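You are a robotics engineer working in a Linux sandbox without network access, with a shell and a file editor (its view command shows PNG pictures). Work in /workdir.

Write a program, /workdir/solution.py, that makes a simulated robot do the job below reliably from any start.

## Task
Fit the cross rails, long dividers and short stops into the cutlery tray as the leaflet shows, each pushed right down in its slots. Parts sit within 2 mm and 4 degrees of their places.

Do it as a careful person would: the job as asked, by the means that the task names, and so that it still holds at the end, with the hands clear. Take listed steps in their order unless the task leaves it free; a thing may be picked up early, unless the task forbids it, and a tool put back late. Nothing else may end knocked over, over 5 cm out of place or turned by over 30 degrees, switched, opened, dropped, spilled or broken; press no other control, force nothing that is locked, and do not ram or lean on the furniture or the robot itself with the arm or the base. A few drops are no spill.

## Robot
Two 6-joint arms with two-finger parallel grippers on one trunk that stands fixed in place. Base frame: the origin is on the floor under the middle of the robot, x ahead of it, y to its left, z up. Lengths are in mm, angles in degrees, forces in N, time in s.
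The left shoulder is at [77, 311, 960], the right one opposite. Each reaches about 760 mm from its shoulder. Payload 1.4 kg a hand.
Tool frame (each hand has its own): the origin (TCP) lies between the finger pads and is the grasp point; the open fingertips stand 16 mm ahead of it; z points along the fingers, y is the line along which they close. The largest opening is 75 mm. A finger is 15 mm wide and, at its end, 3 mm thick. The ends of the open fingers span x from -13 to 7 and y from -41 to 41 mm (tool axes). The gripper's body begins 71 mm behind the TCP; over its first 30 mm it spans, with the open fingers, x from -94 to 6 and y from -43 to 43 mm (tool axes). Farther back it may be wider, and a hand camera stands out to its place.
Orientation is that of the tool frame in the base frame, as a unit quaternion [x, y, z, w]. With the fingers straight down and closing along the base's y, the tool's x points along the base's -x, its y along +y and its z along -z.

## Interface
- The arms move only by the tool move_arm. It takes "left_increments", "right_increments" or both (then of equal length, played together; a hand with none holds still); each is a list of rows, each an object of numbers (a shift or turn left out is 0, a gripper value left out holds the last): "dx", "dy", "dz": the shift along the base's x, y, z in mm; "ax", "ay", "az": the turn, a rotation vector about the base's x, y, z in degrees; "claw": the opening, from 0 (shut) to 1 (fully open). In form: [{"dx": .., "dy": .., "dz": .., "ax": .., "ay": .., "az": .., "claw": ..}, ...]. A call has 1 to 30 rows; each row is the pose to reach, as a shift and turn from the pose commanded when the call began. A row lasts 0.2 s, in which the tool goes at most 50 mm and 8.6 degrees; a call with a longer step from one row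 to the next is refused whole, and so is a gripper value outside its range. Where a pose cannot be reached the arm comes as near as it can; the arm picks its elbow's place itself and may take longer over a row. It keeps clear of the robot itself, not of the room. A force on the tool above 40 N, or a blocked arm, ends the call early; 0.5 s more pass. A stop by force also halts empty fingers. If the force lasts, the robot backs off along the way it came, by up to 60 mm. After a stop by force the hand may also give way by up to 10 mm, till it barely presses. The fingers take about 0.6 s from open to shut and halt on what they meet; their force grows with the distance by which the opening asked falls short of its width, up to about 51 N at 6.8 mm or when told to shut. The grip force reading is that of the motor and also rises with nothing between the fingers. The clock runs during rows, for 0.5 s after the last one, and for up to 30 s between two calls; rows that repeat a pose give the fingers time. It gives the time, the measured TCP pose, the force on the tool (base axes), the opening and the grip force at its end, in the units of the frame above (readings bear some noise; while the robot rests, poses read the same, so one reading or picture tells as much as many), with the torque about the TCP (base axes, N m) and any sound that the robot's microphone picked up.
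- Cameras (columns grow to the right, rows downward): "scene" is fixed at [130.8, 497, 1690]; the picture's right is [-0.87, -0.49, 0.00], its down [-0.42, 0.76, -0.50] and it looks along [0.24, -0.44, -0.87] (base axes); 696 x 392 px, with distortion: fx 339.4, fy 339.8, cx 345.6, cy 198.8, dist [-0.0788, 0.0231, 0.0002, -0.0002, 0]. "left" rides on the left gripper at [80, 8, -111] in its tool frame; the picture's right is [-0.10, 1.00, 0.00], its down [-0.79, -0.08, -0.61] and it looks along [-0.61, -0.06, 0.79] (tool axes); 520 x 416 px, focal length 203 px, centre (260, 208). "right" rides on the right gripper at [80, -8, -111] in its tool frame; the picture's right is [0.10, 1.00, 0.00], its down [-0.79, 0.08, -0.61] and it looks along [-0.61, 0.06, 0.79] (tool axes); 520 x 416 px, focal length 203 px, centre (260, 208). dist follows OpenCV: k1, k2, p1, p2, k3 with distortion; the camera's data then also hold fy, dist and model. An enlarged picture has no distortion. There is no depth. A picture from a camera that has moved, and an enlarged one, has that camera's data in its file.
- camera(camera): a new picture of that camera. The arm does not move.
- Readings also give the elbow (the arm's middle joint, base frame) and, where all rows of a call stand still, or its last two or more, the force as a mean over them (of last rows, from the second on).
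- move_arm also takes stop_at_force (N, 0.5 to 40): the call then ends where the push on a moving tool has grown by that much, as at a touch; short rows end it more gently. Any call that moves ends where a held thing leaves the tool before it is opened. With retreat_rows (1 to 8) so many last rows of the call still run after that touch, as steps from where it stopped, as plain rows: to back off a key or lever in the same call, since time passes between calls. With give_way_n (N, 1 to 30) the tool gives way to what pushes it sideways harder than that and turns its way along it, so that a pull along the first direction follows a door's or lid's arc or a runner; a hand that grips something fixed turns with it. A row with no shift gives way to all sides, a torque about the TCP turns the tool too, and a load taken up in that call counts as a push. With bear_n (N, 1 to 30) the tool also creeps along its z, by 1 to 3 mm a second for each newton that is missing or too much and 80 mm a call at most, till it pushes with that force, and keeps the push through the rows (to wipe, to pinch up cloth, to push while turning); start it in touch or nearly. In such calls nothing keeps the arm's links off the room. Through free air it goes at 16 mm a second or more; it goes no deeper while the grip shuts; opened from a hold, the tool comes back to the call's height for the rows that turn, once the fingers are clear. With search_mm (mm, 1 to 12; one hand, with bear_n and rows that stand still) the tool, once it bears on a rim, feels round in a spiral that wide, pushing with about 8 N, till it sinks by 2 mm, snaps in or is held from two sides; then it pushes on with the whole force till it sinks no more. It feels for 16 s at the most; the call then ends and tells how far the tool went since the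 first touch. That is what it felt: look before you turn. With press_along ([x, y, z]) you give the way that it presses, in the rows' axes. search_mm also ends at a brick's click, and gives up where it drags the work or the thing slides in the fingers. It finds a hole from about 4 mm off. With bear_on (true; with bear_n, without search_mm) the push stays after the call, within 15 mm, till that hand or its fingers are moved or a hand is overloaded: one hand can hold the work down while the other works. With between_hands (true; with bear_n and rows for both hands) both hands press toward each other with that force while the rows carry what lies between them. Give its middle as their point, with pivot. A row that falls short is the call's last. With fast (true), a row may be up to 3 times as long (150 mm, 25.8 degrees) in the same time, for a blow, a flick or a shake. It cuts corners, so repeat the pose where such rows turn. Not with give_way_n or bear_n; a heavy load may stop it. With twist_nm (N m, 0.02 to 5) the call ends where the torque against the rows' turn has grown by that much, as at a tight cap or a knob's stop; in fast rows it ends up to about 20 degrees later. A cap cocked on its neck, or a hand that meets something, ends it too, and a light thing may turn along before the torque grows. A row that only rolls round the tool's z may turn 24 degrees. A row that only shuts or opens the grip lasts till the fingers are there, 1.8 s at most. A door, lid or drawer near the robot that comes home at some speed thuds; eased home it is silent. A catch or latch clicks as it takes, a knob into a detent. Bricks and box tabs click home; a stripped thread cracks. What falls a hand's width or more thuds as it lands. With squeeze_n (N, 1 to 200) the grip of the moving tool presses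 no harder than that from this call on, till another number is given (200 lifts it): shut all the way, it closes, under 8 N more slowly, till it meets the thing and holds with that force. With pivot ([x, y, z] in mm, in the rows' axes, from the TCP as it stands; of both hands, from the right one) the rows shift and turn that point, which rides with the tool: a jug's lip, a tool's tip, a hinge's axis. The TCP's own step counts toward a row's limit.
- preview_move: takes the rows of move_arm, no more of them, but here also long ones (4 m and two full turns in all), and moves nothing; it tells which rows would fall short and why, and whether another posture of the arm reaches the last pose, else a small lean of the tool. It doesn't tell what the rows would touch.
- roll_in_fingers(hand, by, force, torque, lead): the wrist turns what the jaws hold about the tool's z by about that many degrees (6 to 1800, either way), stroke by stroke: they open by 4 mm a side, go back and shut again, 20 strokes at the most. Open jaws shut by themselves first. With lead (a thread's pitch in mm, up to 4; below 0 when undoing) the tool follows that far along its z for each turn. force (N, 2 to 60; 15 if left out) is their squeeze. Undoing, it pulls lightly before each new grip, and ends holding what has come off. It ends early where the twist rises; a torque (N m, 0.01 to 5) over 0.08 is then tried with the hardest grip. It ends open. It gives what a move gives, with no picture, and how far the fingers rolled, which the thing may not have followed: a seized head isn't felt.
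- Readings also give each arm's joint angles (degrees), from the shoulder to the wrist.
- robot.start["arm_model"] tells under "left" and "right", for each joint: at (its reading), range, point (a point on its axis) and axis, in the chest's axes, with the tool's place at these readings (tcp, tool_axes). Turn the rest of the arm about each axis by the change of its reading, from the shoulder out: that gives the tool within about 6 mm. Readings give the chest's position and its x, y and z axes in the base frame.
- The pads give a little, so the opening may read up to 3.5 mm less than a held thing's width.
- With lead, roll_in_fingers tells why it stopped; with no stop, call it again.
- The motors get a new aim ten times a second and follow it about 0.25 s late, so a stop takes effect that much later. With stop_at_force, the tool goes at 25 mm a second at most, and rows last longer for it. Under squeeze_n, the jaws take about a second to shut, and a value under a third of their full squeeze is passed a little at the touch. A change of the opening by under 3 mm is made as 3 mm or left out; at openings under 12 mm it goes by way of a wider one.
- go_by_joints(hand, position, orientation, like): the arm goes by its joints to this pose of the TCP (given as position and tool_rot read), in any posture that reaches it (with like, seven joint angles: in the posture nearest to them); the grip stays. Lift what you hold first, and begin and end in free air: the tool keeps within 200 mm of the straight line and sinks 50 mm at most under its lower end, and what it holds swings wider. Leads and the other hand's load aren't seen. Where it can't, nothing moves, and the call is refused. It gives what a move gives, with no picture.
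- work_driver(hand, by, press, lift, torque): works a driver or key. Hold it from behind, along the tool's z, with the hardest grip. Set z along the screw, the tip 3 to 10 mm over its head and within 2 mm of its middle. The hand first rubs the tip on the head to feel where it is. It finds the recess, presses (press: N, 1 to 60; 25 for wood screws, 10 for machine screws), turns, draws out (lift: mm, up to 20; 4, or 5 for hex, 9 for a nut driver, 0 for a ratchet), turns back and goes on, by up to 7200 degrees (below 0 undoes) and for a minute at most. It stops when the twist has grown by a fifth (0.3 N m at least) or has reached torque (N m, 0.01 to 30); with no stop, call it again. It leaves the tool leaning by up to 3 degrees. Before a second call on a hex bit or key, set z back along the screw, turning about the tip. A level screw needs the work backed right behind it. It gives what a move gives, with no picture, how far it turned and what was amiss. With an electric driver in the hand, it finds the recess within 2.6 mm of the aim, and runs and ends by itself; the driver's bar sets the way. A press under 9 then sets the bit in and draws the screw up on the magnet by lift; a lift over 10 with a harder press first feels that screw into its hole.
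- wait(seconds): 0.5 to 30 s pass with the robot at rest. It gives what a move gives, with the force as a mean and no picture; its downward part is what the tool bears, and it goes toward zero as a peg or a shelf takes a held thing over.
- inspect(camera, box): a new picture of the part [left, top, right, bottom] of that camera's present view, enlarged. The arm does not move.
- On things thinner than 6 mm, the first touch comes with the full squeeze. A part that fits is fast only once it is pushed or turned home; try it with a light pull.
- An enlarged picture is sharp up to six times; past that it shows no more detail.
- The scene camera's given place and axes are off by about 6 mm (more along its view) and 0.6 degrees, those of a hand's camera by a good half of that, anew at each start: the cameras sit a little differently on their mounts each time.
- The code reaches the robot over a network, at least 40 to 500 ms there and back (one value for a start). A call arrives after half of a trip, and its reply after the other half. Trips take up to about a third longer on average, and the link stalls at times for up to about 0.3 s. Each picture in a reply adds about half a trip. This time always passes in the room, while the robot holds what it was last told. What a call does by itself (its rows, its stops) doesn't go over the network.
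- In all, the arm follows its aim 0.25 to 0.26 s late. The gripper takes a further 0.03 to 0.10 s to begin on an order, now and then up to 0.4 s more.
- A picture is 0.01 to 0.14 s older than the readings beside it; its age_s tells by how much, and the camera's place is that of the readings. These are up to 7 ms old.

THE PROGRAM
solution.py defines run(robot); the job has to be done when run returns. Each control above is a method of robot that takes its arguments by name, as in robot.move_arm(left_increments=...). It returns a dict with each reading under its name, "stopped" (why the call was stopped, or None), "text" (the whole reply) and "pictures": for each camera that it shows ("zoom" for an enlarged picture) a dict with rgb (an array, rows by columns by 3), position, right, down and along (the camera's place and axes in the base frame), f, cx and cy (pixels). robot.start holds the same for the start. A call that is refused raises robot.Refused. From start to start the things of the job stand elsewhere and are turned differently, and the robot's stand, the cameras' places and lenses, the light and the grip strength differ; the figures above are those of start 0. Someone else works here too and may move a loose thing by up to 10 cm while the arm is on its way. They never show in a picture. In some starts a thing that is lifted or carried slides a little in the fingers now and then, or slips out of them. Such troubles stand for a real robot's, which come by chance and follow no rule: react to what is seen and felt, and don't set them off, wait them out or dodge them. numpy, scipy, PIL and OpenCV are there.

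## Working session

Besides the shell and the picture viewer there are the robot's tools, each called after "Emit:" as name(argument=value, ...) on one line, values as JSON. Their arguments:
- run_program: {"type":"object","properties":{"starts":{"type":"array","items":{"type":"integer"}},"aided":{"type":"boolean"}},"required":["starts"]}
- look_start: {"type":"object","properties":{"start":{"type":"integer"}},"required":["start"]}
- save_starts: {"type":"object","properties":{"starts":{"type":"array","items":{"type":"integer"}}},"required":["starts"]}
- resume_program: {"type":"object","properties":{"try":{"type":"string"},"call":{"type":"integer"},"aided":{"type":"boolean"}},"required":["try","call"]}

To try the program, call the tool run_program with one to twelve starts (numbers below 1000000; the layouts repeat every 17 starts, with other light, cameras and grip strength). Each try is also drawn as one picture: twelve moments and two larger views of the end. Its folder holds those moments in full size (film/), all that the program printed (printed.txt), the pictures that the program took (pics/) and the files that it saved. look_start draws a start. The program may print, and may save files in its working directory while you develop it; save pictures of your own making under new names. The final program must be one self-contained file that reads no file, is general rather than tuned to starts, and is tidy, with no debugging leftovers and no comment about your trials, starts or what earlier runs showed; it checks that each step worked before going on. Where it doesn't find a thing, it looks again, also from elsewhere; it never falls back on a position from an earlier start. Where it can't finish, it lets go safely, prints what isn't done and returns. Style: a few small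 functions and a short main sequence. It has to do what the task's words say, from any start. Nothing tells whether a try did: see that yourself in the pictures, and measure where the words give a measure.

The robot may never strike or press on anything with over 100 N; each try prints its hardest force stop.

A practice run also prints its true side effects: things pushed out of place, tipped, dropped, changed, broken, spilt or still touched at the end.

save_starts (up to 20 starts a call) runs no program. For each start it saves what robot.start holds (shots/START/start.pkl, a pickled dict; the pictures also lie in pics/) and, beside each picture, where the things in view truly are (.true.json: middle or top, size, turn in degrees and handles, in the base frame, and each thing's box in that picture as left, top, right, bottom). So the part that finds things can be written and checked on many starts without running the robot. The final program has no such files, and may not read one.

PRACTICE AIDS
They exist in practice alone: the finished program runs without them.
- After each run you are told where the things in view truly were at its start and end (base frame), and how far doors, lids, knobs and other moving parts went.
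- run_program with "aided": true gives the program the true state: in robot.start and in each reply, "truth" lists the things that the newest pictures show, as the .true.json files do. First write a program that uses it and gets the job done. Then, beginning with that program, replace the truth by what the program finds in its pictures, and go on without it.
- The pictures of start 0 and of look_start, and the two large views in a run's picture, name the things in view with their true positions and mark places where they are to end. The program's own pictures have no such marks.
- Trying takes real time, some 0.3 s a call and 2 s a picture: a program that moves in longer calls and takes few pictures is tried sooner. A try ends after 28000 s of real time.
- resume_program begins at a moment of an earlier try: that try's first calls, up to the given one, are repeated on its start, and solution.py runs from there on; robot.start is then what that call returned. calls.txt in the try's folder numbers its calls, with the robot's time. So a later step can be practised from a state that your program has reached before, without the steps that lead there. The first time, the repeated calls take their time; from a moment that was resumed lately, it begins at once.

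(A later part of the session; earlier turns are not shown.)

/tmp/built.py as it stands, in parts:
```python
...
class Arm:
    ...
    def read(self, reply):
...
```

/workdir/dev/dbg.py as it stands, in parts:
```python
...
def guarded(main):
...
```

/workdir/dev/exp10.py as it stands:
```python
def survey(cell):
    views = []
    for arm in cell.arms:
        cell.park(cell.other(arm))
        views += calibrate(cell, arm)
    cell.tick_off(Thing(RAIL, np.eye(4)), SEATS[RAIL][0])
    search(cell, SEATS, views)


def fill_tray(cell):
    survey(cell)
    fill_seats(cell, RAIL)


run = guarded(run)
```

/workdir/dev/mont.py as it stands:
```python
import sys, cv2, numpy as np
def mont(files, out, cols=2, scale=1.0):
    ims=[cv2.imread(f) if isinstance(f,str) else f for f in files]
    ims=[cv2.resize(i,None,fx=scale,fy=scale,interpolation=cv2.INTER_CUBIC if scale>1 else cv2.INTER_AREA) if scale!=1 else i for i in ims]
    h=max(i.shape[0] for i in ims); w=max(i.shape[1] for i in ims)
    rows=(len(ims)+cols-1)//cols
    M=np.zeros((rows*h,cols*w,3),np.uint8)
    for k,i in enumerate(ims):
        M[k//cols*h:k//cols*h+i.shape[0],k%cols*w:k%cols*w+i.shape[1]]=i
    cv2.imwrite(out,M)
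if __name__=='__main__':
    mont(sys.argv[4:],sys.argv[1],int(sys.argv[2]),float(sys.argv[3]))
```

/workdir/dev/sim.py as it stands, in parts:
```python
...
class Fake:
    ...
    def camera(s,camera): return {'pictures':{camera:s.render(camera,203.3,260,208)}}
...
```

```bash
cd /workdir/dev && cat dbg.py build.py final.py; cat src/c_arm.py; ls /workdir/runs | tail -20
```

```text
import pickle
np.set_printoptions(precision=1, suppress=True, linewidth=220)
COUNT = [0]
LOGFILE = []
say = print


def log(*a):
    if not LOGFILE:
        LOGFILE.append(open('log.txt', 'w'))
    say(*a, file=LOGFILE[0], flush=True)


def print(*a):
    say(CALLS, *a)
    log(CALLS, 'SAID', *a)


LOG = []
DUMP = {}


def overlay(view, movers, things, scale=1.5):
    im = cv2.resize(view.rgb.astype(np.uint8)[:, :, ::-1], None, fx=scale, fy=scale, interpolation=cv2.INTER_CUBIC)
    _, pts, nor, st, _ = visible_edges(view, movers, things)
    if len(pts) == 0:
        return im
    px = view.project(pts)
    g_, w = find_edges(view, px, nor, st, 2)
    for p, g, c in zip(px, g_, w):
        q = ((p + 0.5) * scale - 0.5) * 16
        cv2.circle(im, (int(q[0]), int(q[1])), 16, (0, 255, 0) if abs(g) < 1.2 and c > .1 else (255, 0, 255), -1, cv2.LINE_AA, 4)
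    return im


def debug(tag, view=None, movers=None, things=None, **values):
    name = ''
    if view is not None:
        COUNT[0] += 1
        name = 'd%03d_%s.jpg' % (COUNT[0], tag)
        cv2.imwrite(name, overlay(view, movers, things))
        DUMP[COUNT[0]] = dict(call=view.call, eye=view.eye, free=np.packbits(view.free), movers=[things.index(m) for m in movers if m in things],
                              things=[(t.shape.name, t.pose) for t in things])
    log('[%d]' % CALLS[0], name or tag, *['%s=%s' % (k, np.round(v, 2) if not isinstance(v, str) else v) for k, v in values.items()])


CALLS = [0]


class Logged:
    def __init__(self, robot):
        self._robot, self.start, self.Refused, self.last = robot, robot.start, robot.Refused, robot.start
        self.truth = robot.start.get('truth')

    def __getattr__(self, name):
        def call(**kw):
            CALLS[0] += 1
            if CALLS[0] > 1500:
                raise SystemExit('too many calls')
            reply = getattr(self._robot, name)(**kw)
            self.truth = reply.get('truth') or self.truth
            if reply.get('truth') and CALLS[0] < 60:
                SEEN.extend(t for t in truth_things(self.truth) if t.shape is not TRAY)
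            if 'time' in reply:
                self.last = reply
                extra = [l for l in reply['text'].split('\n') if l and not l.startswith(('left_', 'right_', 'time', 'chest', 'truth')) and 'joints allow' not in l]
                if extra or reply['stopped']:
                    log('[%d] NOTE' % CALLS[0], reply['stopped'], extra)
            return reply
        return call


_play = Arm.play


def logged_play(self, aims, opening=None, **kw):
    before = (self.aim, self.reading)
    ok = _play(self, aims, opening, **kw)
    LOG.append((CALLS[0], self.side, before, np.array(aims), self.reading, self.joints, self.force, self.opening))
    return ok


Arm.play = logged_play


def truth_things(th):
    S = {'cutlery tray': (TRAY, 90), 'cross rail': (RAIL, 0), 'long divider': (DIVIDER, 90), 'short stop': (STOP, 0)}
    th = th['things'] if isinstance(th, dict) else th
    return [Thing(S[t['name']][0], pose((t['centre'][0], t['centre'][1], t['foot_top_z'][0]), (0, 0, t['yaw'] + S[t['name']][1]))) for t in th if t['name'] in S]


_view = View.__init__


def view_init(self, picture, eye):
    _view(self, picture, eye)
    self.call = CALLS[0]


View.__init__ = view_init


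ROBOT = []


def true_error(cell, plan):
    '''Estimated minus true middle of the part, in the seat's frame.'''
    th = ROBOT[0].truth if ROBOT else None
    if not th:
        return 0
    th = th['things'] if isinstance(th, dict) else th
    part = plan.part
    middle = apply(part.pose, (0, 0, part.shape.size[2] / 2))
    trays = [t for t in truth_things(th) if t.shape is TRAY]
    same = [t for t in th if t['name'] == part.shape.name]
    if not trays or not same:
        return 0
    true = min(same, key=lambda t: np.linalg.norm(t['centre'] - middle))
    tray = trays[0].pose
    if tray[:3, 0] @ cell.tray.pose[:3, 0] < 0:
        tray = tray @ pose(turn=(0, 0, 180))
    return np.r_[apply(inv(cell.tray.pose @ plan.seat), middle) - apply(inv(tray @ plan.seat), true['centre']), true['tilt']]


def guarded(main):
    def run(robot):
        robot = Logged(robot)
        ROBOT.append(robot)
        try:
            main(robot)
        finally:
            pickle.dump(LOG, open('log.pkl', 'wb'))
            pickle.dump(DUMP, open('dump.pkl', 'wb'))
    return run


def find_error(cell, part):
    '''Estimated minus true pose of a loose part relative to the tray, in the part's frame.'''
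    things = truth_things(ROBOT[0].truth) if ROBOT and ROBOT[0].truth else []
    trays = [t for t in things if t.shape is TRAY]
    SEEN.extend(t for t in things if t.shape is not TRAY)
    if trays:
        SEEN_TRAY[:] = trays
    same = [t for t in SEEN if t.shape is part.shape]
    if not SEEN_TRAY or not same:
        return 0
    mine = SEEN_TRAY[0].pose @ inv(cell.tray.pose) @ part.pose
    return twist(inv(min(same, key=lambda t: np.linalg.norm(t.pose[:3, 3] - mine[:3, 3])).pose) @ mine)


SEEN, SEEN_TRAY = [], []


def stray_error(cell, part):
    th = ROBOT[0].truth if ROBOT else None
    if not th:
        return 0
    th = th['things'] if isinstance(th, dict) else th
    trays = [t for t in truth_things(th) if t.shape is TRAY]
    same = [t for t in th if t['name'] == part.shape.name]
    if not trays or not same:
        return 0
    mine = trays[0].pose @ inv(cell.tray.pose) @ part.pose
    middle = apply(mine, (0, 0, part.shape.size[2] / 2))
    true = min(same, key=lambda t: np.linalg.norm(t['centre'] - middle))
    return np.r_[middle - true['centre'], np.degrees(np.arccos(mine[2, 2])), true['tilt']]


_lengthwise = Cell.see_lengthwise
_debug = debug


def quiet_lengthwise(self, part, views):
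    global debug
    before, debug = part.pose, lambda *a, **k: None
    try:
        share = _lengthwise(self, part, views)
    finally:
        debug = _debug
    debug('lengthwise', share=share, moved=twist(inv(before) @ part.pose))
    return share


Cell.see_lengthwise = quiet_lengthwise
import sys,glob,os
d=os.path.dirname(os.path.abspath(__file__))
def source(extra=()):
    parts=[open(f).read().strip() for f in sorted(glob.glob(d+'/src/*.py'))]+[open(d+'/'+e).read().strip() for e in extra]
    return '\n\n\n'.join(parts)+'\n'
def module(extra=()):
    import types
    open('/tmp/built.py','w').write(source(extra))
    m=types.ModuleType('built'); exec(compile(source(extra),'/tmp/built.py','exec'),m.__dict__); return m
if __name__=='__main__':
    s=source(sys.argv[1:]); compile(s,'solution.py','exec')
    open(d+'/../solution.py','w').write(s); print(len(s.split('\n')),'lines')
"""Writes solution.py without the debug calls."""
import ast,re,os,build
lines=build.source().split('\n')
drop=set()
isdebug=lambda n: isinstance(n,ast.Expr) and isinstance(n.value,ast.Call) and getattr(n.value.func,'id','')=='debug'
for n in ast.walk(ast.parse('\n'.join(lines))):
    if isdebug(n) or isinstance(n,ast.For) and all(map(isdebug,n.body)):
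        drop|=set(range(n.lineno-1,n.end_lineno))
s='\n'.join(l for i,l in enumerate(lines) if i not in drop)
compile(s,'solution.py','exec')
assert not re.search(r'debug|_error\(',s)
open(os.path.dirname(os.path.abspath(__file__))+'/../solution.py','w').write(s); print(len(s.split('\n')),'lines')
JOINTS = [0, 1, 3, 4, 5, 6]
STIFFNESS = np.radians([80, 80, 80, 12, 10, 10]) * 1000
FULL_OPENING = 75
TIP = (3.5, 0, 15.5)
DOWN = pose(turn=(0, 180, 0))
FINGER_OUTLINE = [((7.3, 20.8, -49), (7.1, 6.4, -14.2)), ((7.1, 6.4, -14.2), (6.9, 1.9, 12)),
                  ((6.9, 1.9, 12), (5, 0.7, 15.4)), ((-2.6, -0.6, 16), (-30.2, 0.2, -15.7))]


FINGER_Z, FINGER_BACK, FINGER_THICK = (-70, -46, -35, -15, 16), (-94, -94, -58, -31, -4), (28, 22, 16, 6.5, 3)
FINGER = [corners(np.linspace(np.interp(z, FINGER_Z, FINGER_BACK), 7, 9), (0, np.interp(z, FINGER_Z, FINGER_THICK)), z)
          for z in np.linspace(16, -70, 17)]
PALM = corners(np.linspace(-94, 6, 6), np.linspace(-43, 43, 6), (-71, -101))
WRIST = corners((-75, -13), (-31, 31), (-101, -170))
CAMERA = corners((70, 83, 96), np.linspace(-20, 20, 5), (-104, -132))
JOINT = corners((-40, 40), (-40, 40), (-40, 40))


def hand_lumps(opening):
    """The hand as convex lumps, in the tool's frame."""
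    pieces = [np.vstack(FINGER[first:first + 5]) + (0, opening / 2, 0) for first in range(0, 16, 4)]
    return [piece * (1, sign, 1) for piece in pieces for sign in (1, -1)] + [PALM, WRIST, CAMERA]


def hand_points(opening):
    return np.vstack(hand_lumps(opening))


def hand_pose(position, heading, lean=0):
    """Fingers down, leaning forward along the heading; the camera is behind them."""
    return pose(position, (0, 0, heading)) @ pose(turn=(0, -lean, 0)) @ DOWN


def gap(first, second):
    """Shift and turn from one pose to another, in the base's axes."""
    turn = Rotation.from_matrix(second[:3, :3] @ first[:3, :3].T).as_rotvec(degrees=True)
    return np.r_[second[:3, 3] - first[:3, 3], turn]


def nudged(place, step):
    """The pose shifted, and turned about its own origin, in the base's axes."""
    moved = pose(turn=step[3:]) @ place
    moved[:3, 3] = place[:3, 3] + step[:3]
    return moved


def frame_of(position, axes):
    place = pose(position)
    place[:3, :3] = Rotation.from_matrix(np.transpose(axes)).as_matrix()
    return place


class Arm:
    """Joint angles and aims are as the motors read them; tool poses are true ones, as far as the camera has shown.

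    offsets and base come from the calibration; fix corrects what is left at the place where the hand now works."""

    def __init__(self, robot, side):
        self.robot, self.side = robot, side
        model = {key: np.array(value) for key, value in robot.start['arm_model'][side].items()}
        self.zero, self.limits = model['at'][JOINTS], model['range'][JOINTS]
        self.pivots, self.axes = model['point'][JOINTS] + robot.start['chest position'], unit(model['axis'][JOINTS])
        self.rest = frame_of(model['tcp'] + robot.start['chest position'], model['tool_axes'])
        self.sign = np.sign(self.pivots[0, 1])
        self.offsets, self.base, self.fix, self.sag = np.zeros(6), np.eye(4), np.eye(4), np.zeros(6)
        self.held, self.hold = None, None
        self.read(robot.start)
        self.aim = self.reading
        self.lens = robot.start['pictures'][side]
        self.mount = inv(self.tool) @ frame_of(self.lens['position'], [self.lens[key] for key in ('right', 'down', 'along')])
        self.finger_share = 0.5

    def chain(self, joints):
        """The tool's pose, its Jacobian (per radian) and a point on each joint's axis."""
        turns = Rotation.from_rotvec(self.axes * (joints - self.zero)[:, None], degrees=True).as_matrix()
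        link, step, pivots, axes = np.eye(4), np.eye(4), np.zeros((6, 3)), np.zeros((6, 3))
        for i, turn in enumerate(turns):
            pivots[i], axes[i] = apply(link, self.pivots[i]), link[:3, :3] @ self.axes[i]
            step[:3, :3], step[:3, 3] = turn, self.pivots[i] - turn @ self.pivots[i]
            link = link @ step
        tool = link @ self.rest
        return tool, np.vstack([np.cross(axes, tool[:3, 3] - pivots).T, axes.T]), pivots

    def inverse(self, tool, joints, limits):
        weights = np.array([1, 1, 1, 200, 200, 200.0])
        for _ in range(40):
            reached, jacobian, _ = self.chain(joints)
            miss = gap(reached, tool)
            miss = np.r_[miss[:3], np.radians(miss[3:])] * weights
            if np.linalg.norm(miss) < 0.02:
                break
            jacobian = jacobian * weights[:, None]
            step = np.degrees(jacobian.T @ np.linalg.solve(jacobian @ jacobian.T + 100 * np.eye(6), miss))
            joints = np.clip(joints + step * min(1, 20 / np.abs(step).max()), *limits.T)
        return joints, np.linalg.norm(miss)

    def solve(self, tool, seed=None, margin=2):
        """The joint angles for a true pose, and by how much they miss it."""
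        seed = self.joints if seed is None else seed
        limits = self.limits + self.offsets[:, None] + (margin, -margin)
        joints, miss = self.inverse(inv(self.fix @ self.base) @ tool, seed + self.offsets, limits)
        return joints - self.offsets, miss

    def tool_at(self, joints):
        return self.fix @ self.base @ self.chain(joints + self.offsets)[0]

    @property
    def tool(self):
        return self.tool_at(self.joints)

    @property
    def eye(self):
        return self.tool @ self.mount

    def lumps(self, joints=None):
        """The hand and the arm's links as convex lumps."""
        joints = self.joints if joints is None else joints
        tool, pivots = self.tool_at(joints), self.chain(joints)[2]
        links = [np.vstack([JOINT + point for point in np.linspace(pivots[i], pivots[i + 1], 4)]) for i in (1, 2, 3)]
        return [apply(tool, lump) for lump in hand_lumps(self.opening)] + links

    def read(self, reply):
        self.reading = pose(reply[self.side + '_position'])
        self.reading[:3, :3] = Rotation.from_quat(reply[self.side + '_tool_rot']).as_matrix()
        angles = np.array(reply[self.side + '_joint angles'])[JOINTS]
        self.joints = self.inverse(self.reading, angles, self.limits + (-9, 9))[0]
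        self.opening = reply[self.side + '_gripper_width']
        self.force = np.array(reply[self.side + '_wrist_force'])
        self.correct(np.eye(4))

    def correct(self, motion):
        self.fix = motion @ self.fix
        if self.held:
            self.held.pose = self.tool @ self.hold

    def play(self, aims, opening=None):
        """Send aims as rows, in steps that the robot takes."""
        steps = [self.aim]
        for aim in aims:
            start, way = steps[-1], gap(steps[-1], aim)
            count = int(max(np.linalg.norm(way[:3]) / 45, np.linalg.norm(way[3:]) / 8)) + 1
            steps += [nudged(start, way * (i + 1) / count) for i in range(count)]
        for first in range(1, len(steps), 30):
            batch = steps[first:first + 30]
            rows = [dict(zip(('dx', 'dy', 'dz', 'ax', 'ay', 'az'), gap(self.aim, aim).tolist())) for aim in batch]
            if opening is not None:
                rows[0]['claw'] = opening / FULL_OPENING
            reply = self.robot.move_arm(**{self.side + '_increments': rows})
            self.read(reply)
            cut_short = reply['stopped'] or 'out of reach' in reply['text']
            self.aim = nudged(self.reading, self.sag) if cut_short else batch[-1]
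            if self.held and (self.opening < 2 or 'left the tool' in reply['text']):
                name, self.held = self.held.shape.name, None
                raise Trouble(f'a {name} slipped out of the fingers')
            if cut_short:
                return

    def line(self, start, end, speed):
        """Aims within reach that take the tool along a straight line, easing in and out."""
        first, last = (self.inverse(aim, seed, self.limits)[0] for aim, seed in ((start, self.joints), (end, self.zero)))
        way = gap(start, end)
        turn = np.linalg.norm(way[3:])
        count = int(7.5 * max(np.linalg.norm(way[:3]), 6 * turn, 3 * np.abs(last - first).max()) / speed) + 1
        aims = []
        for share in np.arange(1, count + 1) / count:
            share = share ** 2 * (3 - 2 * share)
            aim, joints = nudged(start, share * way), first + share * (last - first)
            if turn > 120:
                aim[:3, :3] = self.chain(joints)[0][:3, :3]
            aims.append(self.chain(self.inverse(aim, joints, self.limits + (1, -1))[0])[0])
        return aims

    def aim_for(self, tool, push=np.zeros(6)):
        """The soft joints' aim must lead them for the tool to rest at this pose and exert this force and moment."""
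        reading, jacobian, _ = self.chain(self.solve(tool)[0])
        lead = jacobian @ (jacobian.T @ push / STIFFNESS)
        return nudged(reading, self.sag + np.r_[np.radians(lead[:3]), lead[3:]])

    def move(self, *tools, speed=170, opening=None, pause=1):
        """Through free air."""
        aims = [self.aim]
        for tool in tools:
            aims += self.line(aims[-1], self.aim_for(tool), speed)
        self.play(aims[1:] + aims[-1:] * pause, opening)
        self.sag += 0.25 * np.clip(gap(self.reading, self.aim) - self.sag, -4, 4)

    def settle(self, tool, within=1.0, tries=4):
        """Work the soft joints' lag off, till the tool rests at this pose; gives how far from it the tool stays."""
        goal, start, lead = self.chain(self.solve(tool)[0])[0], self.aim, np.zeros(6)
        for _ in range(tries):
            miss = gap(self.reading, goal)
            if np.linalg.norm(miss * (1, 1, 0.6, 1, 1, 2)) < within or np.abs(lead).max() == 8:
                break
            lead = np.clip(lead + 0.8 * np.clip(miss, -6, 6), -8, 8)
            self.play([nudged(start, lead)] * 2)
        return np.linalg.norm(gap(self.tool, tool)[:3])

    def grip(self, opening):
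        self.play([self.aim] * 4, opening)

    def picture(self, point=None, times=1):
        """A picture from the hand's camera, enlarged round a point if one is given."""
        if point is None:
            picture = self.robot.camera(camera=self.side)['pictures'][self.side]
        else:
            lens = View(self.lens, self.eye)
            half = lens.size / times / 2
            middle = np.clip(lens.project(point), half, lens.size - half)
            box = np.r_[middle - half, middle + half].astype(int).tolist()
            picture = self.robot.inspect(camera=self.side, box=box)['pictures']['zoom']
        return View(picture, self.eye).hide(self.lumps()[:-3])

    def find_fingers(self, view):
        """Correct the camera's mount by where it sees the open fingers, if this view shows them best so far."""
        view = View({**self.lens, 'rgb': view.rgb}, self.mount)
        points, normals = [], []
        for sign, ends in product((1, -1), FINGER_OUTLINE):
            start, end = np.add(ends, (0, self.opening / 2, 0)) * (1, sign, 1)
            points += list(np.linspace(start, end, 14)[1:-1])
            normals += [unit(view.project(end) - view.project(start))[::-1] * (-sign, sign)] * 12
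        edges = [Edges(view, np.array(points), np.array(normals), np.full((len(points), 3), 0.577), np.ones(len(points)))]
        starts = likely_starts(edges, view.eye, (9, 9, 12, 0, 0, 0), (1.5, 1.5, 3, 1, 1, 1))
        share, motion = max((fit_edges(edges, view.eye, start, (3, 3, 3, 0.1, 0.1, 0.1)) for start in starts), key=lambda fit: fit[0])
        debug('fingers', share=share, moved=twist(inv(self.mount) @ inv(motion) @ self.mount))
        if share > self.finger_share:
            self.finger_share, self.mount = share, inv(motion) @ self.mount

    def calibrate(self, sightings):
        """Fit joint offsets and base to pairs of joint angles and true camera poses; gives how far each is missed."""
        def misses(values):
            self.offsets, self.base, self.fix = values[:6], pose(values[6:9], values[9:]), np.eye(4)
            return np.array([gap(self.tool_at(joints) @ self.mount, eye) for joints, eye in sightings]) * (1, 1, 1, 5, 5, 5)

        spread = (2.5,) * 6 + (60, 60, 4, 0.4, 0.4, 8)
        values = least_squares(lambda v: np.r_[misses(v).ravel(), v / spread], np.zeros(12)).x
        return np.abs(misses(values)).max(1)
029_start32
029_start46
030_start235
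030_start238
030_start242
031_start243
031_start244
031_start245
031_start246
031_start247
031_start248
031_start249
031_start250
031_start251
031_start252
031_start253
031_start254
032_start254
033_start254
034_start254
```

```bash
cd /workdir/dev && python3 build.py dbg.py exp10.py; ls ../runs/032_start254 ../runs/033_start254 ../runs/034_start254 | head -60; cat ../runs/033_start254/printed.txt | head; cat ../runs/032_start254/printed.txt | head
```

```text
1829 lines
../runs/032_start254:
calls.txt
d001_tray.jpg
d002_tray.jpg
d003_tray.jpg
d004_tray.jpg
d005_tray.jpg
d006_eye.jpg
d007_eye.jpg
d008_eye.jpg
d009_eye.jpg
d010_tray.jpg
d011_tray.jpg
d012_tray.jpg
d013_tray.jpg
d014_tray.jpg
d015_eye.jpg
d016_eye.jpg
d017_eye.jpg
d018_eye.jpg
d019_eye.jpg
d020_eye.jpg
d021_part.jpg
d022_part.jpg
d023_part.jpg
d024_part.jpg
d025_part.jpg
d026_part.jpg
d027_part.jpg
d028_part.jpg
d029_part.jpg
d030_part.jpg
d031_part.jpg
d032_part.jpg
d033_part.jpg
d034_part.jpg
d035_part.jpg
d036_part.jpg
d037_part.jpg
d038_part.jpg
d039_part.jpg
d040_part.jpg
d041_part.jpg
d042_part.jpg
d043_part.jpg
d044_part.jpg
d045_part.jpg
d046_part.jpg
d047_part.jpg
d048_eye.jpg
d049_part.jpg
d050_part.jpg
d051_eye.jpg
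d052_eye.jpg
d053_part.jpg
d054_part.jpg
d055_eye.jpg
d056_eye.jpg
d057_part.jpg
d058_part.jpg
{'right_position': [507.4, -99.4, 770.4], 'right_tool_rot': [0.003, 0.997, 0.007, 0.083], 'right_wrist_force': [-0.5, 0.1, 1.4], 'right_moment': [-0.06, -0.01, -0.04], 'right_gripper_width': 18.4, 'right_grasp_force': 0.0, 'right_joint angles': [23.1, 60.9, 0.0, 59.8, 50.2, 93.0, 23.3], 'right_elbow': [291.1, -200.8, 1088.0]}
[ 410. -108.  867.]
[77] Trying again: the hand does not get to a cross rail.
[448] All nine parts are seated.
```

Emit:
resume_program(try="031_start254", call=132, aided=true)

```text
start 254: the program crashed; ended at 339 s after 0 calls; force stops 0; side effects: none; picture: runs/035_start254/film.png
truly, at the start (base frame, mm): cutlery tray middle [445.0, 35.0, 768.0], turned -90.0 degrees; cross rail middle [496.0, -96.0, 751.0], turned -1.0 degrees; cross rail middle [445.0, -160.0, 756.0], turned 0.0 degrees; long divider middle [445.0, -200.0, 770.0], turned -90.0 degrees; long divider middle [445.0, -240.0, 770.0], turned -90.0 degrees; long divider middle [445.0, -280.0, 770.0], turned -90.0 degrees; short stop middle [363.0, 207.0, 770.0], turned -90.0 degrees; short stop middle [418.0, 207.0, 770.0], turned -90.0 degrees; short stop middle [473.0, 207.0, 770.0], turned -90.0 degrees; short stop middle [528.0, 207.0, 770.0], turned -90.0 degrees; brown mailer right front ear middle [309.0, 410.0, 741.0], turned to -0.0 degrees (shut 90.0, open 0.0); brown mailer front wall middle [308.0, 520.0, 741.0], turned to 0.0 degrees (shut 90.0, open 0.0); brown mailer middle [395.0, 520.0, 741.0], turned -90.0 degrees; brown mailer right outer wall middle [395.0, 401.0, 741.0], turned to -0.0 degrees (shut 90.0, open 0.0); brown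 mailer right wall top middle [395.0, 367.0, 741.0], turned to 0.0 degrees (shut 90.0, open 0.0); brown mailer left front ear middle [309.0, 630.0, 741.0], turned to -0.0 degrees (shut 90.0, open 0.0)
truly, at the end (base frame, mm): cutlery tray middle [445.0, 35.0, 768.0], turned -90.0 degrees; cross rail middle [532.0, -98.0, 751.0], turned -3.0 degrees; cross rail middle [355.0, 35.0, 757.0], turned 90.0 degrees; long divider middle [445.0, -200.0, 770.0], turned -90.0 degrees; long divider middle [445.0, -240.0, 770.0], turned -90.0 degrees; long divider middle [445.0, -280.0, 770.0], turned -90.0 degrees; short stop middle [363.0, 207.0, 770.0], turned -90.0 degrees; short stop middle [418.0, 207.0, 770.0], turned -90.0 degrees; short stop middle [473.0, 207.0, 770.0], turned -90.0 degrees; short stop middle [528.0, 207.0, 770.0], turned -90.0 degrees; brown mailer right front ear middle [309.0, 410.0, 741.0], turned to -0.0 degrees (shut 90.0, open 0.0); brown mailer front wall middle [308.0, 520.0, 741.0], turned to 0.0 degrees (shut 90.0, open 0.0); brown mailer right outer wall middle [395.0, 401.0, 741.0], turned to -0.0 degrees (shut 90.0, open 0.0); brown mailer right wall top middle [395.0, 367.0, 741.0], turned to 0.0 degrees (shut 90.0, open 0.0); brown mailer right inner wall middle [395.0, 334.0, 741.0], turned to 0.0 degrees (shut 90.0, open 0.0); brown mailer middle [395.0, 520.0, 741.0], turned -90.0 degrees
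truly, parts that move: brown mailer right front ear turns from 90 (shut) to 0 (open) degrees: -0 at the start, -0 to -0 on the way, -0 at the end; brown mailer front wall turns from 90 (shut) to 0 (open) degrees: 0 at the start, 0 to 0 on the way, 0 at the end; brown mailer right outer wall turns from 90 (shut) to 0 (open) degrees: -0 at the start, -0 to -0 on the way, -0 at the end; brown mailer right wall top turns from 90 (shut) to 0 (open) degrees: 0 at the start, 0 to 0 on the way, 0 at the end; brown mailer left front ear turns from 90 (shut) to 0 (open) degrees: -0 at the start, -0 to -0 on the way, -0 at the end; brown mailer right inner wall turns from 90 (shut) to 0 (open) degrees: 0 at the start, 0 to 0 on the way, 0 at the end; brown mailer right back ear turns from 90 (shut) to 0 (open) degrees: 0 at the start, 0 to 0 on the way, 0 at the end
Traceback (most recent call last):
  File "solution.py", line 1757, in run
    main(robot)
    ~~~~^^^^^^^
  File "solution.py", line 1617, in run
    cell = Cell(robot)
  File "solution.py", line 746, in __init__
    self.arms = [Arm(robot, side) for side in ('left', 'right')]
                 ~~~^^^^^^^^^^^^^
  File "solution.py", line 542, in __init__
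    self.lens = robot.start['pictures'][side]
                ~~~~~~~~~~~~~~~~~~~~~~~^^^^^^
KeyError: 'left'
```

```bash
cd /workdir/dev && python3 - <<'E'
s=open('exp10.py').read()
s=s.replace("run = guarded(run)","""plain_run = run


def resumed(robot):
    robot.start['pictures'] = {side: robot.camera(camera=side)['pictures'][side] for side in ('left', 'right')}
    plain_run(robot)


run = guarded(resumed)""")
open('exp10.py','w').write(s)
E
python3 build.py dbg.py exp10.py
```

```text
1837 lines
```

Emit:
resume_program(try="031_start254", call=132, aided=true)

```text
start 254: the program ran to its end; ended at 650 s after 106 calls; force stops 0; side effects: none; picture: runs/036_start254/film.png
truly, at the start (base frame, mm): cutlery tray middle [445.0, 35.0, 768.0], turned -90.0 degrees; cross rail middle [496.0, -96.0, 751.0], turned -1.0 degrees; cross rail middle [445.0, -160.0, 756.0], turned 0.0 degrees; long divider middle [445.0, -200.0, 770.0], turned -90.0 degrees; long divider middle [445.0, -240.0, 770.0], turned -90.0 degrees; long divider middle [445.0, -280.0, 770.0], turned -90.0 degrees; short stop middle [363.0, 207.0, 770.0], turned -90.0 degrees; short stop middle [418.0, 207.0, 770.0], turned -90.0 degrees; short stop middle [473.0, 207.0, 770.0], turned -90.0 degrees; short stop middle [528.0, 207.0, 770.0], turned -90.0 degrees; brown mailer right front ear middle [309.0, 410.0, 741.0], turned to -0.0 degrees (shut 90.0, open 0.0); brown mailer front wall middle [308.0, 520.0, 741.0], turned to 0.0 degrees (shut 90.0, open 0.0); brown mailer middle [395.0, 520.0, 741.0], turned -90.0 degrees; brown mailer right outer wall middle [395.0, 401.0, 741.0], turned to -0.0 degrees (shut 90.0, open 0.0); brown mailer right wall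 top middle [395.0, 367.0, 741.0], turned to 0.0 degrees (shut 90.0, open 0.0); brown mailer left front ear middle [309.0, 630.0, 741.0], turned to -0.0 degrees (shut 90.0, open 0.0)
truly, at the end (base frame, mm): cutlery tray middle [445.0, 35.0, 768.0], turned -90.0 degrees; cross rail middle [532.0, -98.0, 751.0], turned -3.0 degrees; cross rail middle [355.0, 35.0, 757.0], turned 90.0 degrees; long divider middle [445.0, -200.0, 770.0], turned -90.0 degrees; long divider middle [445.0, -240.0, 770.0], turned -90.0 degrees; long divider middle [445.0, -280.0, 770.0], turned -90.0 degrees; short stop middle [363.0, 207.0, 770.0], turned -90.0 degrees; short stop middle [418.0, 207.0, 770.0], turned -90.0 degrees; short stop middle [473.0, 207.0, 770.0], turned -90.0 degrees; short stop middle [528.0, 207.0, 770.0], turned -90.0 degrees; brown mailer right front ear middle [309.0, 410.0, 741.0], turned to -0.0 degrees (shut 90.0, open 0.0); brown mailer front wall middle [308.0, 520.0, 741.0], turned to 0.0 degrees (shut 90.0, open 0.0); brown mailer right outer wall middle [395.0, 401.0, 741.0], turned to -0.0 degrees (shut 90.0, open 0.0); brown mailer right wall top middle [395.0, 367.0, 741.0], turned to 0.0 degrees (shut 90.0, open 0.0); brown mailer right inner wall middle [395.0, 334.0, 741.0], turned to 0.0 degrees (shut 90.0, open 0.0); brown mailer middle [395.0, 520.0, 741.0], turned -90.0 degrees
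truly, parts that move: brown mailer right front ear turns from 90 (shut) to 0 (open) degrees: -0 at the start, -0 to -0 on the way, -0 at the end; brown mailer front wall turns from 90 (shut) to 0 (open) degrees: 0 at the start, 0 to 0 on the way, 0 at the end; brown mailer right outer wall turns from 90 (shut) to 0 (open) degrees: -0 at the start, -0 to -0 on the way, -0 at the end; brown mailer right wall top turns from 90 (shut) to 0 (open) degrees: 0 at the start, 0 to 0 on the way, 0 at the end; brown mailer left front ear turns from 90 (shut) to 0 (open) degrees: -0 at the start, -0 to -0 on the way, -0 at the end; brown mailer right inner wall turns from 90 (shut) to 0 (open) degrees: 0 at the start, 0 to 0 on the way, 0 at the end; brown mailer right back ear turns from 90 (shut) to 0 (open) degrees: 0 at the start, 0 to 0 on the way, 0 at the end; brown mailer right lid wing turns from 90 (shut) to 0 (open) degrees: 0 at the start, 0 to 0 on the way, 0 at the end
[39] Trying again: the hand does not get to a cross rail.
[64] Trying again: the hand does not get to a cross rail.
[89] Trying again: the hand does not get to a cross rail.
[104] Stopped: name 'cost' is not defined.
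[106] Not fitted: 1 cross rail, 3 long divider, 4 short stop
```

View /workdir/runs/036_start254/film.png

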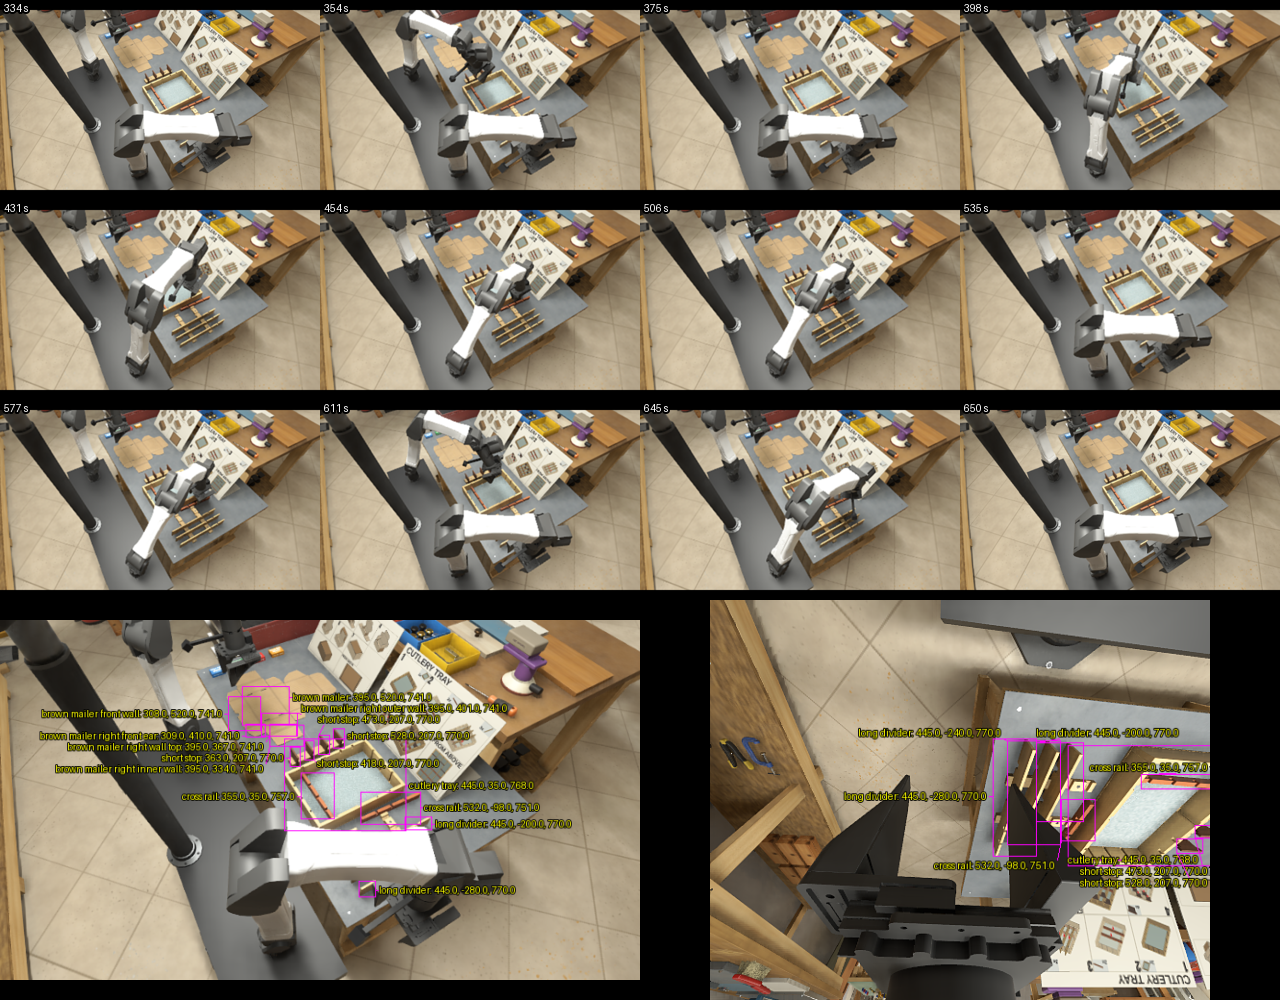

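```bash
cd /workdir/runs/036_start254; grep -n -E "=====|blocked|SAID|shove|shut|stray|stayed|kept|found|NOTE" log.txt | cut -c1-330; echo; cd ../033_start254;  grep -n -E "=====|blocked|SAID|shove|shut|stayed|NOTE" log.txt | cut -c1-330 | head -20
```

```text
58:[28] found name=cross rail share=0.93 views=2 at=[ 543.6 -108.2  740.2   -0.2    0.2   -3.1] err=[-0.8 -0.4  0.2 -0.2  0.2 -0.2]
59:[28] kept share=0.93 hidden=0.0 clear=12.44
70:[28] found name=long divider share=0.97 views=1 at=[ 461.2 -210.9  741.    -0.2   -0.1    0.3] err=[ 3.5 -0.8 -4.  -0.2 -0.1  0.1]
73:[28] found name=long divider share=0.89 views=1 at=[ 390.2 -211.2  741.4    0.1   -0.6 -179.7] err=[ -67.5   -0.9   -3.6    0.1   -0.6 -179.9]
76:[28] found name=long divider share=0.93 views=1 at=[ 457.6 -210.8  745.6   -0.5   -0.1    0.3] err=[-0.1 -0.7  0.6 -0.5 -0.1  0.1]
77:[28] kept share=0.97 hidden=0.0 clear=25.0
80:[28] found name=long divider share=0.96 views=1 at=[ 456.8 -250.5  747.1   -0.2    0.1    0.2] err=[-1.  -0.4  2.1 -0.2  0.1  0. ]
83:[28] found name=long divider share=0.85 views=1 at=[ 457.3 -250.6  746.7   -0.2   -0.3 -179.8] err=[  -0.5   -0.5    1.7   -0.2   -0.3 -179.9]
86:[28] found name=long divider share=0.96 views=1 at=[ 457.4 -250.7  746.3   -0.2    0.2    0.2] err=[-0.4 -0.6  1.3 -0.2  0.2  0. ]
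87:[28] kept share=0.96 hidden=0.0 clear=25.0
90:[28] found name=long divider share=0.97 views=1 at=[ 462.  -292.4  740.3   -0.2   -0.1    0.3] err=[ 4.1 -2.2 -4.7 -0.2 -0.1  0.1]
93:[28] found name=long divider share=0.82 views=1 at=[ 461.2 -292.2  740.9    0.3   -0.5 -179.7] err=[   3.3   -2.1   -4.1    0.3   -0.5 -179.8]
96:[28] found name=long divider share=0.97 views=1 at=[ 461.2 -292.1  741.3   -0.4   -0.2    0.3] err=[ 3.4 -2.  -3.7 -0.4 -0.2  0.2]
97:[28] kept share=0.97 hidden=0.0 clear=25.0
109:[28] found name=short stop share=0.85 views=2 at=[539.9 197.2 743.7   0.1  -0.2  90.4] err=[  -0.1    0.4   -1.3   -0.3    0.1 -179.7]
110:[28] kept share=0.85 hidden=0.0 clear=25.0
114:[28] found name=short stop share=0.79 views=2 at=[484.9 196.8 743.6  -0.1  -0.   90.1] err=[  0.2   0.3  -1.4  -0.1  -0.1 180. ]
115:[28] kept share=0.79 hidden=0.0 clear=25.0
119:[28] found name=short stop share=0.92 views=2 at=[429.6 196.8 744.2  -0.2  -0.1  90. ] err=[  0.    0.1  -0.8  -0.1  -0.3 179.8]
120:[28] kept share=0.92 hidden=0.0 clear=25.0
124:[28] found name=short stop share=0.8 views=2 at=[375.2 197.7 742.9  -0.    0.1  89.2] err=[ -1.    0.7  -2.1  -0.1   0.1 179.1]
125:[28] kept share=0.8 hidden=0.0 clear=25.0
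126:[28] ===== name=cross rail arm=right cost=35.21 seat=[-10.   0.] width=10.0 lean=15.0 giver=0
131:[39] blocked miss=[-0.4 -0.7 -7.5  0.  -0.1 -0.1] F=[-0.3 -0.6  7.1] opening=18.0 take=[-27.9   0.   22.4   0.  165.    0. ] tip=[-27.3   0.    6.6] err=[-0.9 -1.1 -0.2 -0.1  0.  -0.2]
132:[39] SAID Trying again: the hand does not get to a cross rail.
136:[54] strays scores=[7356.1 7302.6 7279.6 7257.4 7242.5 7234.5 7204.7 7188.4 7110.  6985. ]
171:[54] stayed share=0.94 best=0.94
172:[54] d079_stray.jpg share=0.94 at=[  87.2 -132.7   -0.9    0.5   -0.1   -3.2] err=[ 0.2  0.2 -0.9  0.5  0. ]
173:[54] d080_stray.jpg share=0.94 at=[  87.2 -132.7   -0.9    0.5   -0.1   -3.2] err=[ 0.2  0.2 -0.9  0.5  0. ]
174:[54] d081_stray.jpg share=0.94 at=[  87.2 -132.7   -0.9    0.5   -0.1   -3.2] err=[ 0.2  0.2 -0.9  0.5  0. ]
175:[54] ===== name=cross rail arm=right cost=53.89 seat=[-10.   0.] width=10.0 lean=15.0 giver=0
180:[64] blocked miss=[-2.1 -0.4 -7.8  0.1  0.6 -0.1] F=[-0.3 -0.7  8.1] opening=18.0 take=[-27.9   0.   22.4   0.  165.    0. ] tip=[-27.3   0.    6.6] err=[-0.7 -1.5 -0.3  1.4  0.  -0.2]
181:[64] SAID Trying again: the hand does not get to a cross rail.
185:[79] strays scores=[7351.2 7336.5 7298.8 7265.9 7251.  7224.6 7205.1 7182.1 7150.3 7018.8]
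220:[79] stayed share=0.94 best=0.94
221:[79] d121_stray.jpg share=0.94 at=[  87.2 -132.7   -0.8    0.7    0.    -3.2] err=[ 0.2  0.2 -0.8  0.7  0. ]
222:[79] d122_stray.jpg share=0.94 at=[  87.2 -132.7   -0.8    0.7    0.    -3.2] err=[ 0.2  0.2 -0.8  0.7  0. ]
223:[79] d123_stray.jpg share=0.94 at=[  87.2 -132.7   -0.8    0.7    0.    -3.2] err=[ 0.2  0.2 -0.8  0.7  0. ]
224:[79] ===== name=cross rail arm=right cost=70.54 seat=[-10.   0.] width=10.0 lean=15.0 giver=0
229:[89] blocked miss=[-1.8 -0.6 -7.7 -0.1  0.5 -0.1] F=[-2.3 -1.   9. ] opening=18.0 take=[-27.9   0.   22.4   0.  165.    0. ] tip=[-27.3   0.    6.6] err=[-0.2 -1.9 -0.1  2.   0.  -0.2]
230:[89] SAID Trying again: the hand does not get to a cross rail.
234:[104] strays scores=[7414.7 7372.4 7310.6 7300.  7284.3 7272.5 7265.2 7247.8 7218.5 6906.3]
269:[104] stayed share=0.96 best=0.96
270:[104] d163_stray.jpg share=0.96 at=[  87.3 -132.7   -0.8    0.6    0.    -3.2] err=[ 0.3  0.2 -0.8  0.6  0. ]
271:[104] d164_stray.jpg share=0.96 at=[  87.3 -132.7   -0.8    0.6    0.    -3.2] err=[ 0.3  0.2 -0.8  0.6  0. ]
272:[104] d165_stray.jpg share=0.96 at=[  87.3 -132.7   -0.8    0.6    0.    -3.2] err=[ 0.3  0.2 -0.8  0.6  0. ]
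273:[104] SAID Stopped: name 'cost' is not defined.
274:[106] SAID Not fitted: 1 cross rail, 3 long divider, 4 short stop
grep: log.txt: No such file or directory
```

```bash
cd /workdir/runs/036_start254; ls pics | wc -l; ls pics | sed -n 1,200p | tr '\n' ' ' | cut -c1-2500; sed -n 1,60p /workdir/dev/src/a_geometry.py
```

```text
76
166_left.json 166_left.png 167_right.json 167_right.png 170_left.json 170_left.png 173_left.json 173_left.png 175_left.json 175_left.png 177_left.json 177_left.png 179_left.json 179_left.png 183_right.json 183_right.png 185_right.json 185_right.png 187_right.json 187_right.png 189_right.json 189_right.png 192_right.json 192_right.png 194_right.json 194_right.png 196_left.json 196_left.png 200_right.json 200_right.png 203_right.json 203_right.png 215_right.json 215_right.png 216_zoom.json 216_zoom.png 219_left.json 219_left.png 220_zoom.json 220_zoom.png 224_right.json 224_right.png 225_zoom.json 225_zoom.png 228_right.json 228_right.png 231_right.json 231_right.png 242_right.json 242_right.png 243_zoom.json 243_zoom.png 247_left.json 247_left.png 248_zoom.json 248_zoom.png 251_right.json 251_right.png 252_zoom.json 252_zoom.png 255_right.json 255_right.png 258_right.json 258_right.png 269_right.json 269_right.png 270_zoom.json 270_zoom.png 274_left.json 274_left.png 275_zoom.json 275_zoom.png 278_right.json 278_right.png 279_zoom.json 279_zoom.png 
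"""Fits the cross rails, long dividers and short stops into the cutlery tray."""
from collections import namedtuple
from contextlib import suppress
from itertools import product
from operator import attrgetter

import cv2
import numpy as np
from scipy.ndimage import maximum_filter
from scipy.optimize import least_squares, linear_sum_assignment
from scipy.spatial import cKDTree
from scipy.spatial.transform import Rotation

TABLE_Z, FOOT_Z = 740, 744
TABLE_COLOUR = (120, 123, 127)
WOOD = ((225, 190, 120), (130, 98, 54))
FELT = (160, 172, 168)
RED = ((200, 110, 70), (105, 48, 28))
BROWN = ((118, 76, 60), (62, 37, 27))
RAIL_X, STOP_X, DIVIDER_Y = (-90, -10), (50, 95), (51.5, 0, -51.5)


def pose(position=(0, 0, 0), turn=(0, 0, 0)):
    matrix = np.eye(4)
    matrix[:3, :3] = Rotation.from_rotvec(turn, degrees=True).as_matrix()
    matrix[:3, 3] = position
    return matrix


def twist(matrix):
    return np.r_[matrix[:3, 3], Rotation.from_matrix(matrix[:3, :3]).as_rotvec(degrees=True)]


def apply(matrix, points):
    return np.asarray(points, float) @ matrix[:3, :3].T + matrix[:3, 3]


def yaw(place):
    return np.degrees(np.arctan2(place[1, 0], place[0, 0]))


def on_table(place):
    return pose((*place[:2, 3], TABLE_Z), (0, 0, yaw(place)))


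def raised(place, height):
    return pose((0, 0, height)) @ place


def corners(xs, ys, zs):
    return np.stack(np.meshgrid(xs, ys, zs), -1).reshape(-1, 3).astype(float)


def unit(vectors):
    return vectors / (np.linalg.norm(vectors, axis=-1, keepdims=True) + 1e-12)


inv = np.linalg.inv
HALF_TURN = pose(turn=(0, 0, 180))
WAYS_ROUND = (np.eye(4), HALF_TURN)
```

```bash
cd /workdir/runs/036_start254; python3 /workdir/dev/mont.py /tmp/m.png 2 1.3 pics/216_zoom.png pics/220_zoom.png pics/225_zoom.png pics/203_right.png; sed -n 60,140p /workdir/dev/src/a_geometry.py
```

```text
WAYS_ROUND = (np.eye(4), HALF_TURN)


class Trouble(Exception):
    """A step did not work."""


class Shape:
    """A block with cuts, as boxes and as points along its edges. The origin is the middle of its foot."""

    def __init__(self, name, size, cuts, colours, spacing):
        self.name, self.size, self.colours = name, np.array(size, float), colours
        x, y, z = self.size
        block = np.array([(-x / 2, x / 2), (-y / 2, y / 2), (0, z)])
        cuts = np.sort(np.array(cuts, float), axis=2).clip(block[:, :1], block[:, 1:])
        grid = [np.unique(np.r_[block[a], cuts[:, a].ravel()]) for a in range(3)]
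        middles = np.stack(np.meshgrid(*[(g[1:] + g[:-1]) / 2 for g in grid], indexing='ij'), -1)[..., None, :]
        solid = ~((middles > cuts[:, :, 0]) & (middles < cuts[:, :, 1])).all(-1).any(-1)
        self.boxes = self.merge_cells(grid, solid.copy())
        self.points, self.tangents = self.sample_edges(grid, np.pad(solid, 1).astype(int), spacing)

    @staticmethod
    def merge_cells(grid, solid):
        boxes = []
        while solid.any():
            low = np.argwhere(solid)[0]
            high = low + 1
            for axis in np.eye(3, dtype=int):
                while (high + axis <= solid.shape).all() and solid[tuple(map(slice, low, high + axis))].all():
                    high = high + axis
            solid[tuple(map(slice, low, high))] = False
            boxes.append([[grid[a][corner[a]] for a in range(3)] for corner in (low, high)])
        return np.array(boxes)

    @staticmethod
    def sample_edges(grid, solid, spacing):
        points, tangents = [], []
        for axis in range(3):
            b, c = [a for a in range(3) if a != axis]
            cells = np.moveaxis(solid, axis, -1)
            odd = (cells[1:, 1:] + cells[:-1, 1:] + cells[1:, :-1] + cells[:-1, :-1]) % 2
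            for i, j in np.argwhere(odd.any(-1)):
                for low, high in grid[axis][np.flatnonzero(np.diff(odd[i, j]))].reshape(-1, 2):
                    for along in np.linspace(low + 1.5, high - 1.5, max(3, int((high - low) / spacing))):
                        point = np.zeros(3)
                        point[[axis, b, c]] = along, grid[b][i], grid[c][j]
                        points.append(point)
                        tangents.append(np.eye(3)[axis])
        return np.array(points), np.array(tangents)


def span(middle, width):
    return middle - width / 2, middle + width / 2


TRAY = Shape('tray', (300, 220, 56),
             [((-140, 140), (-100, 100), (6, 56))]
             + [(span(x, 10.8), (-104, 104), (6, 56)) for x in RAIL_X]
             + [(span(x, 6.8), (-106, 106), (44, 56)) for x in STOP_X]
             + [((-144, 144), span(y, 6.8), (6, 56)) for y in DIVIDER_Y], WOOD, 6)
RAIL = Shape('cross rail', (207, 10, 22), [(span(x, 6.8), (-5, 5), (11, 22)) for x in DIVIDER_Y], RED, 4)
DIVIDER = Shape('long divider', (287, 6, 50),
                [(span(x, 10.8), (-3, 3), (0, 11)) for x in RAIL_X]
                + [(span(x, 6.8), (-3, 3), (38, 50)) for x in STOP_X], WOOD, 5)
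STOP = Shape('short stop', (56, 6, 50), [((s * 22, s * 28), (-3, 3), (0, 38)) for s in (1, -1)], BROWN, 2.5)
SEATS = {RAIL: [pose((x, 0, 6), (0, 0, 90)) for x in RAIL_X],
         DIVIDER: [pose((0, y, 6)) for y in DIVIDER_Y],
         STOP: [pose((x, y, 6), (0, 0, 90)) for x, y in ((95, 77.25), (50, 25.75), (95, -25.75), (50, -77.25))]}


class Thing:
    def __init__(self, shape, place):
        self.shape, self.pose, self.seat, self.strayed = shape, place, None, False

    @property
    def points(self):
        return apply(self.pose, self.shape.points)


def clearances(points, things):
    """The distance from each point to the things, up to 25; below 0 inside."""
```

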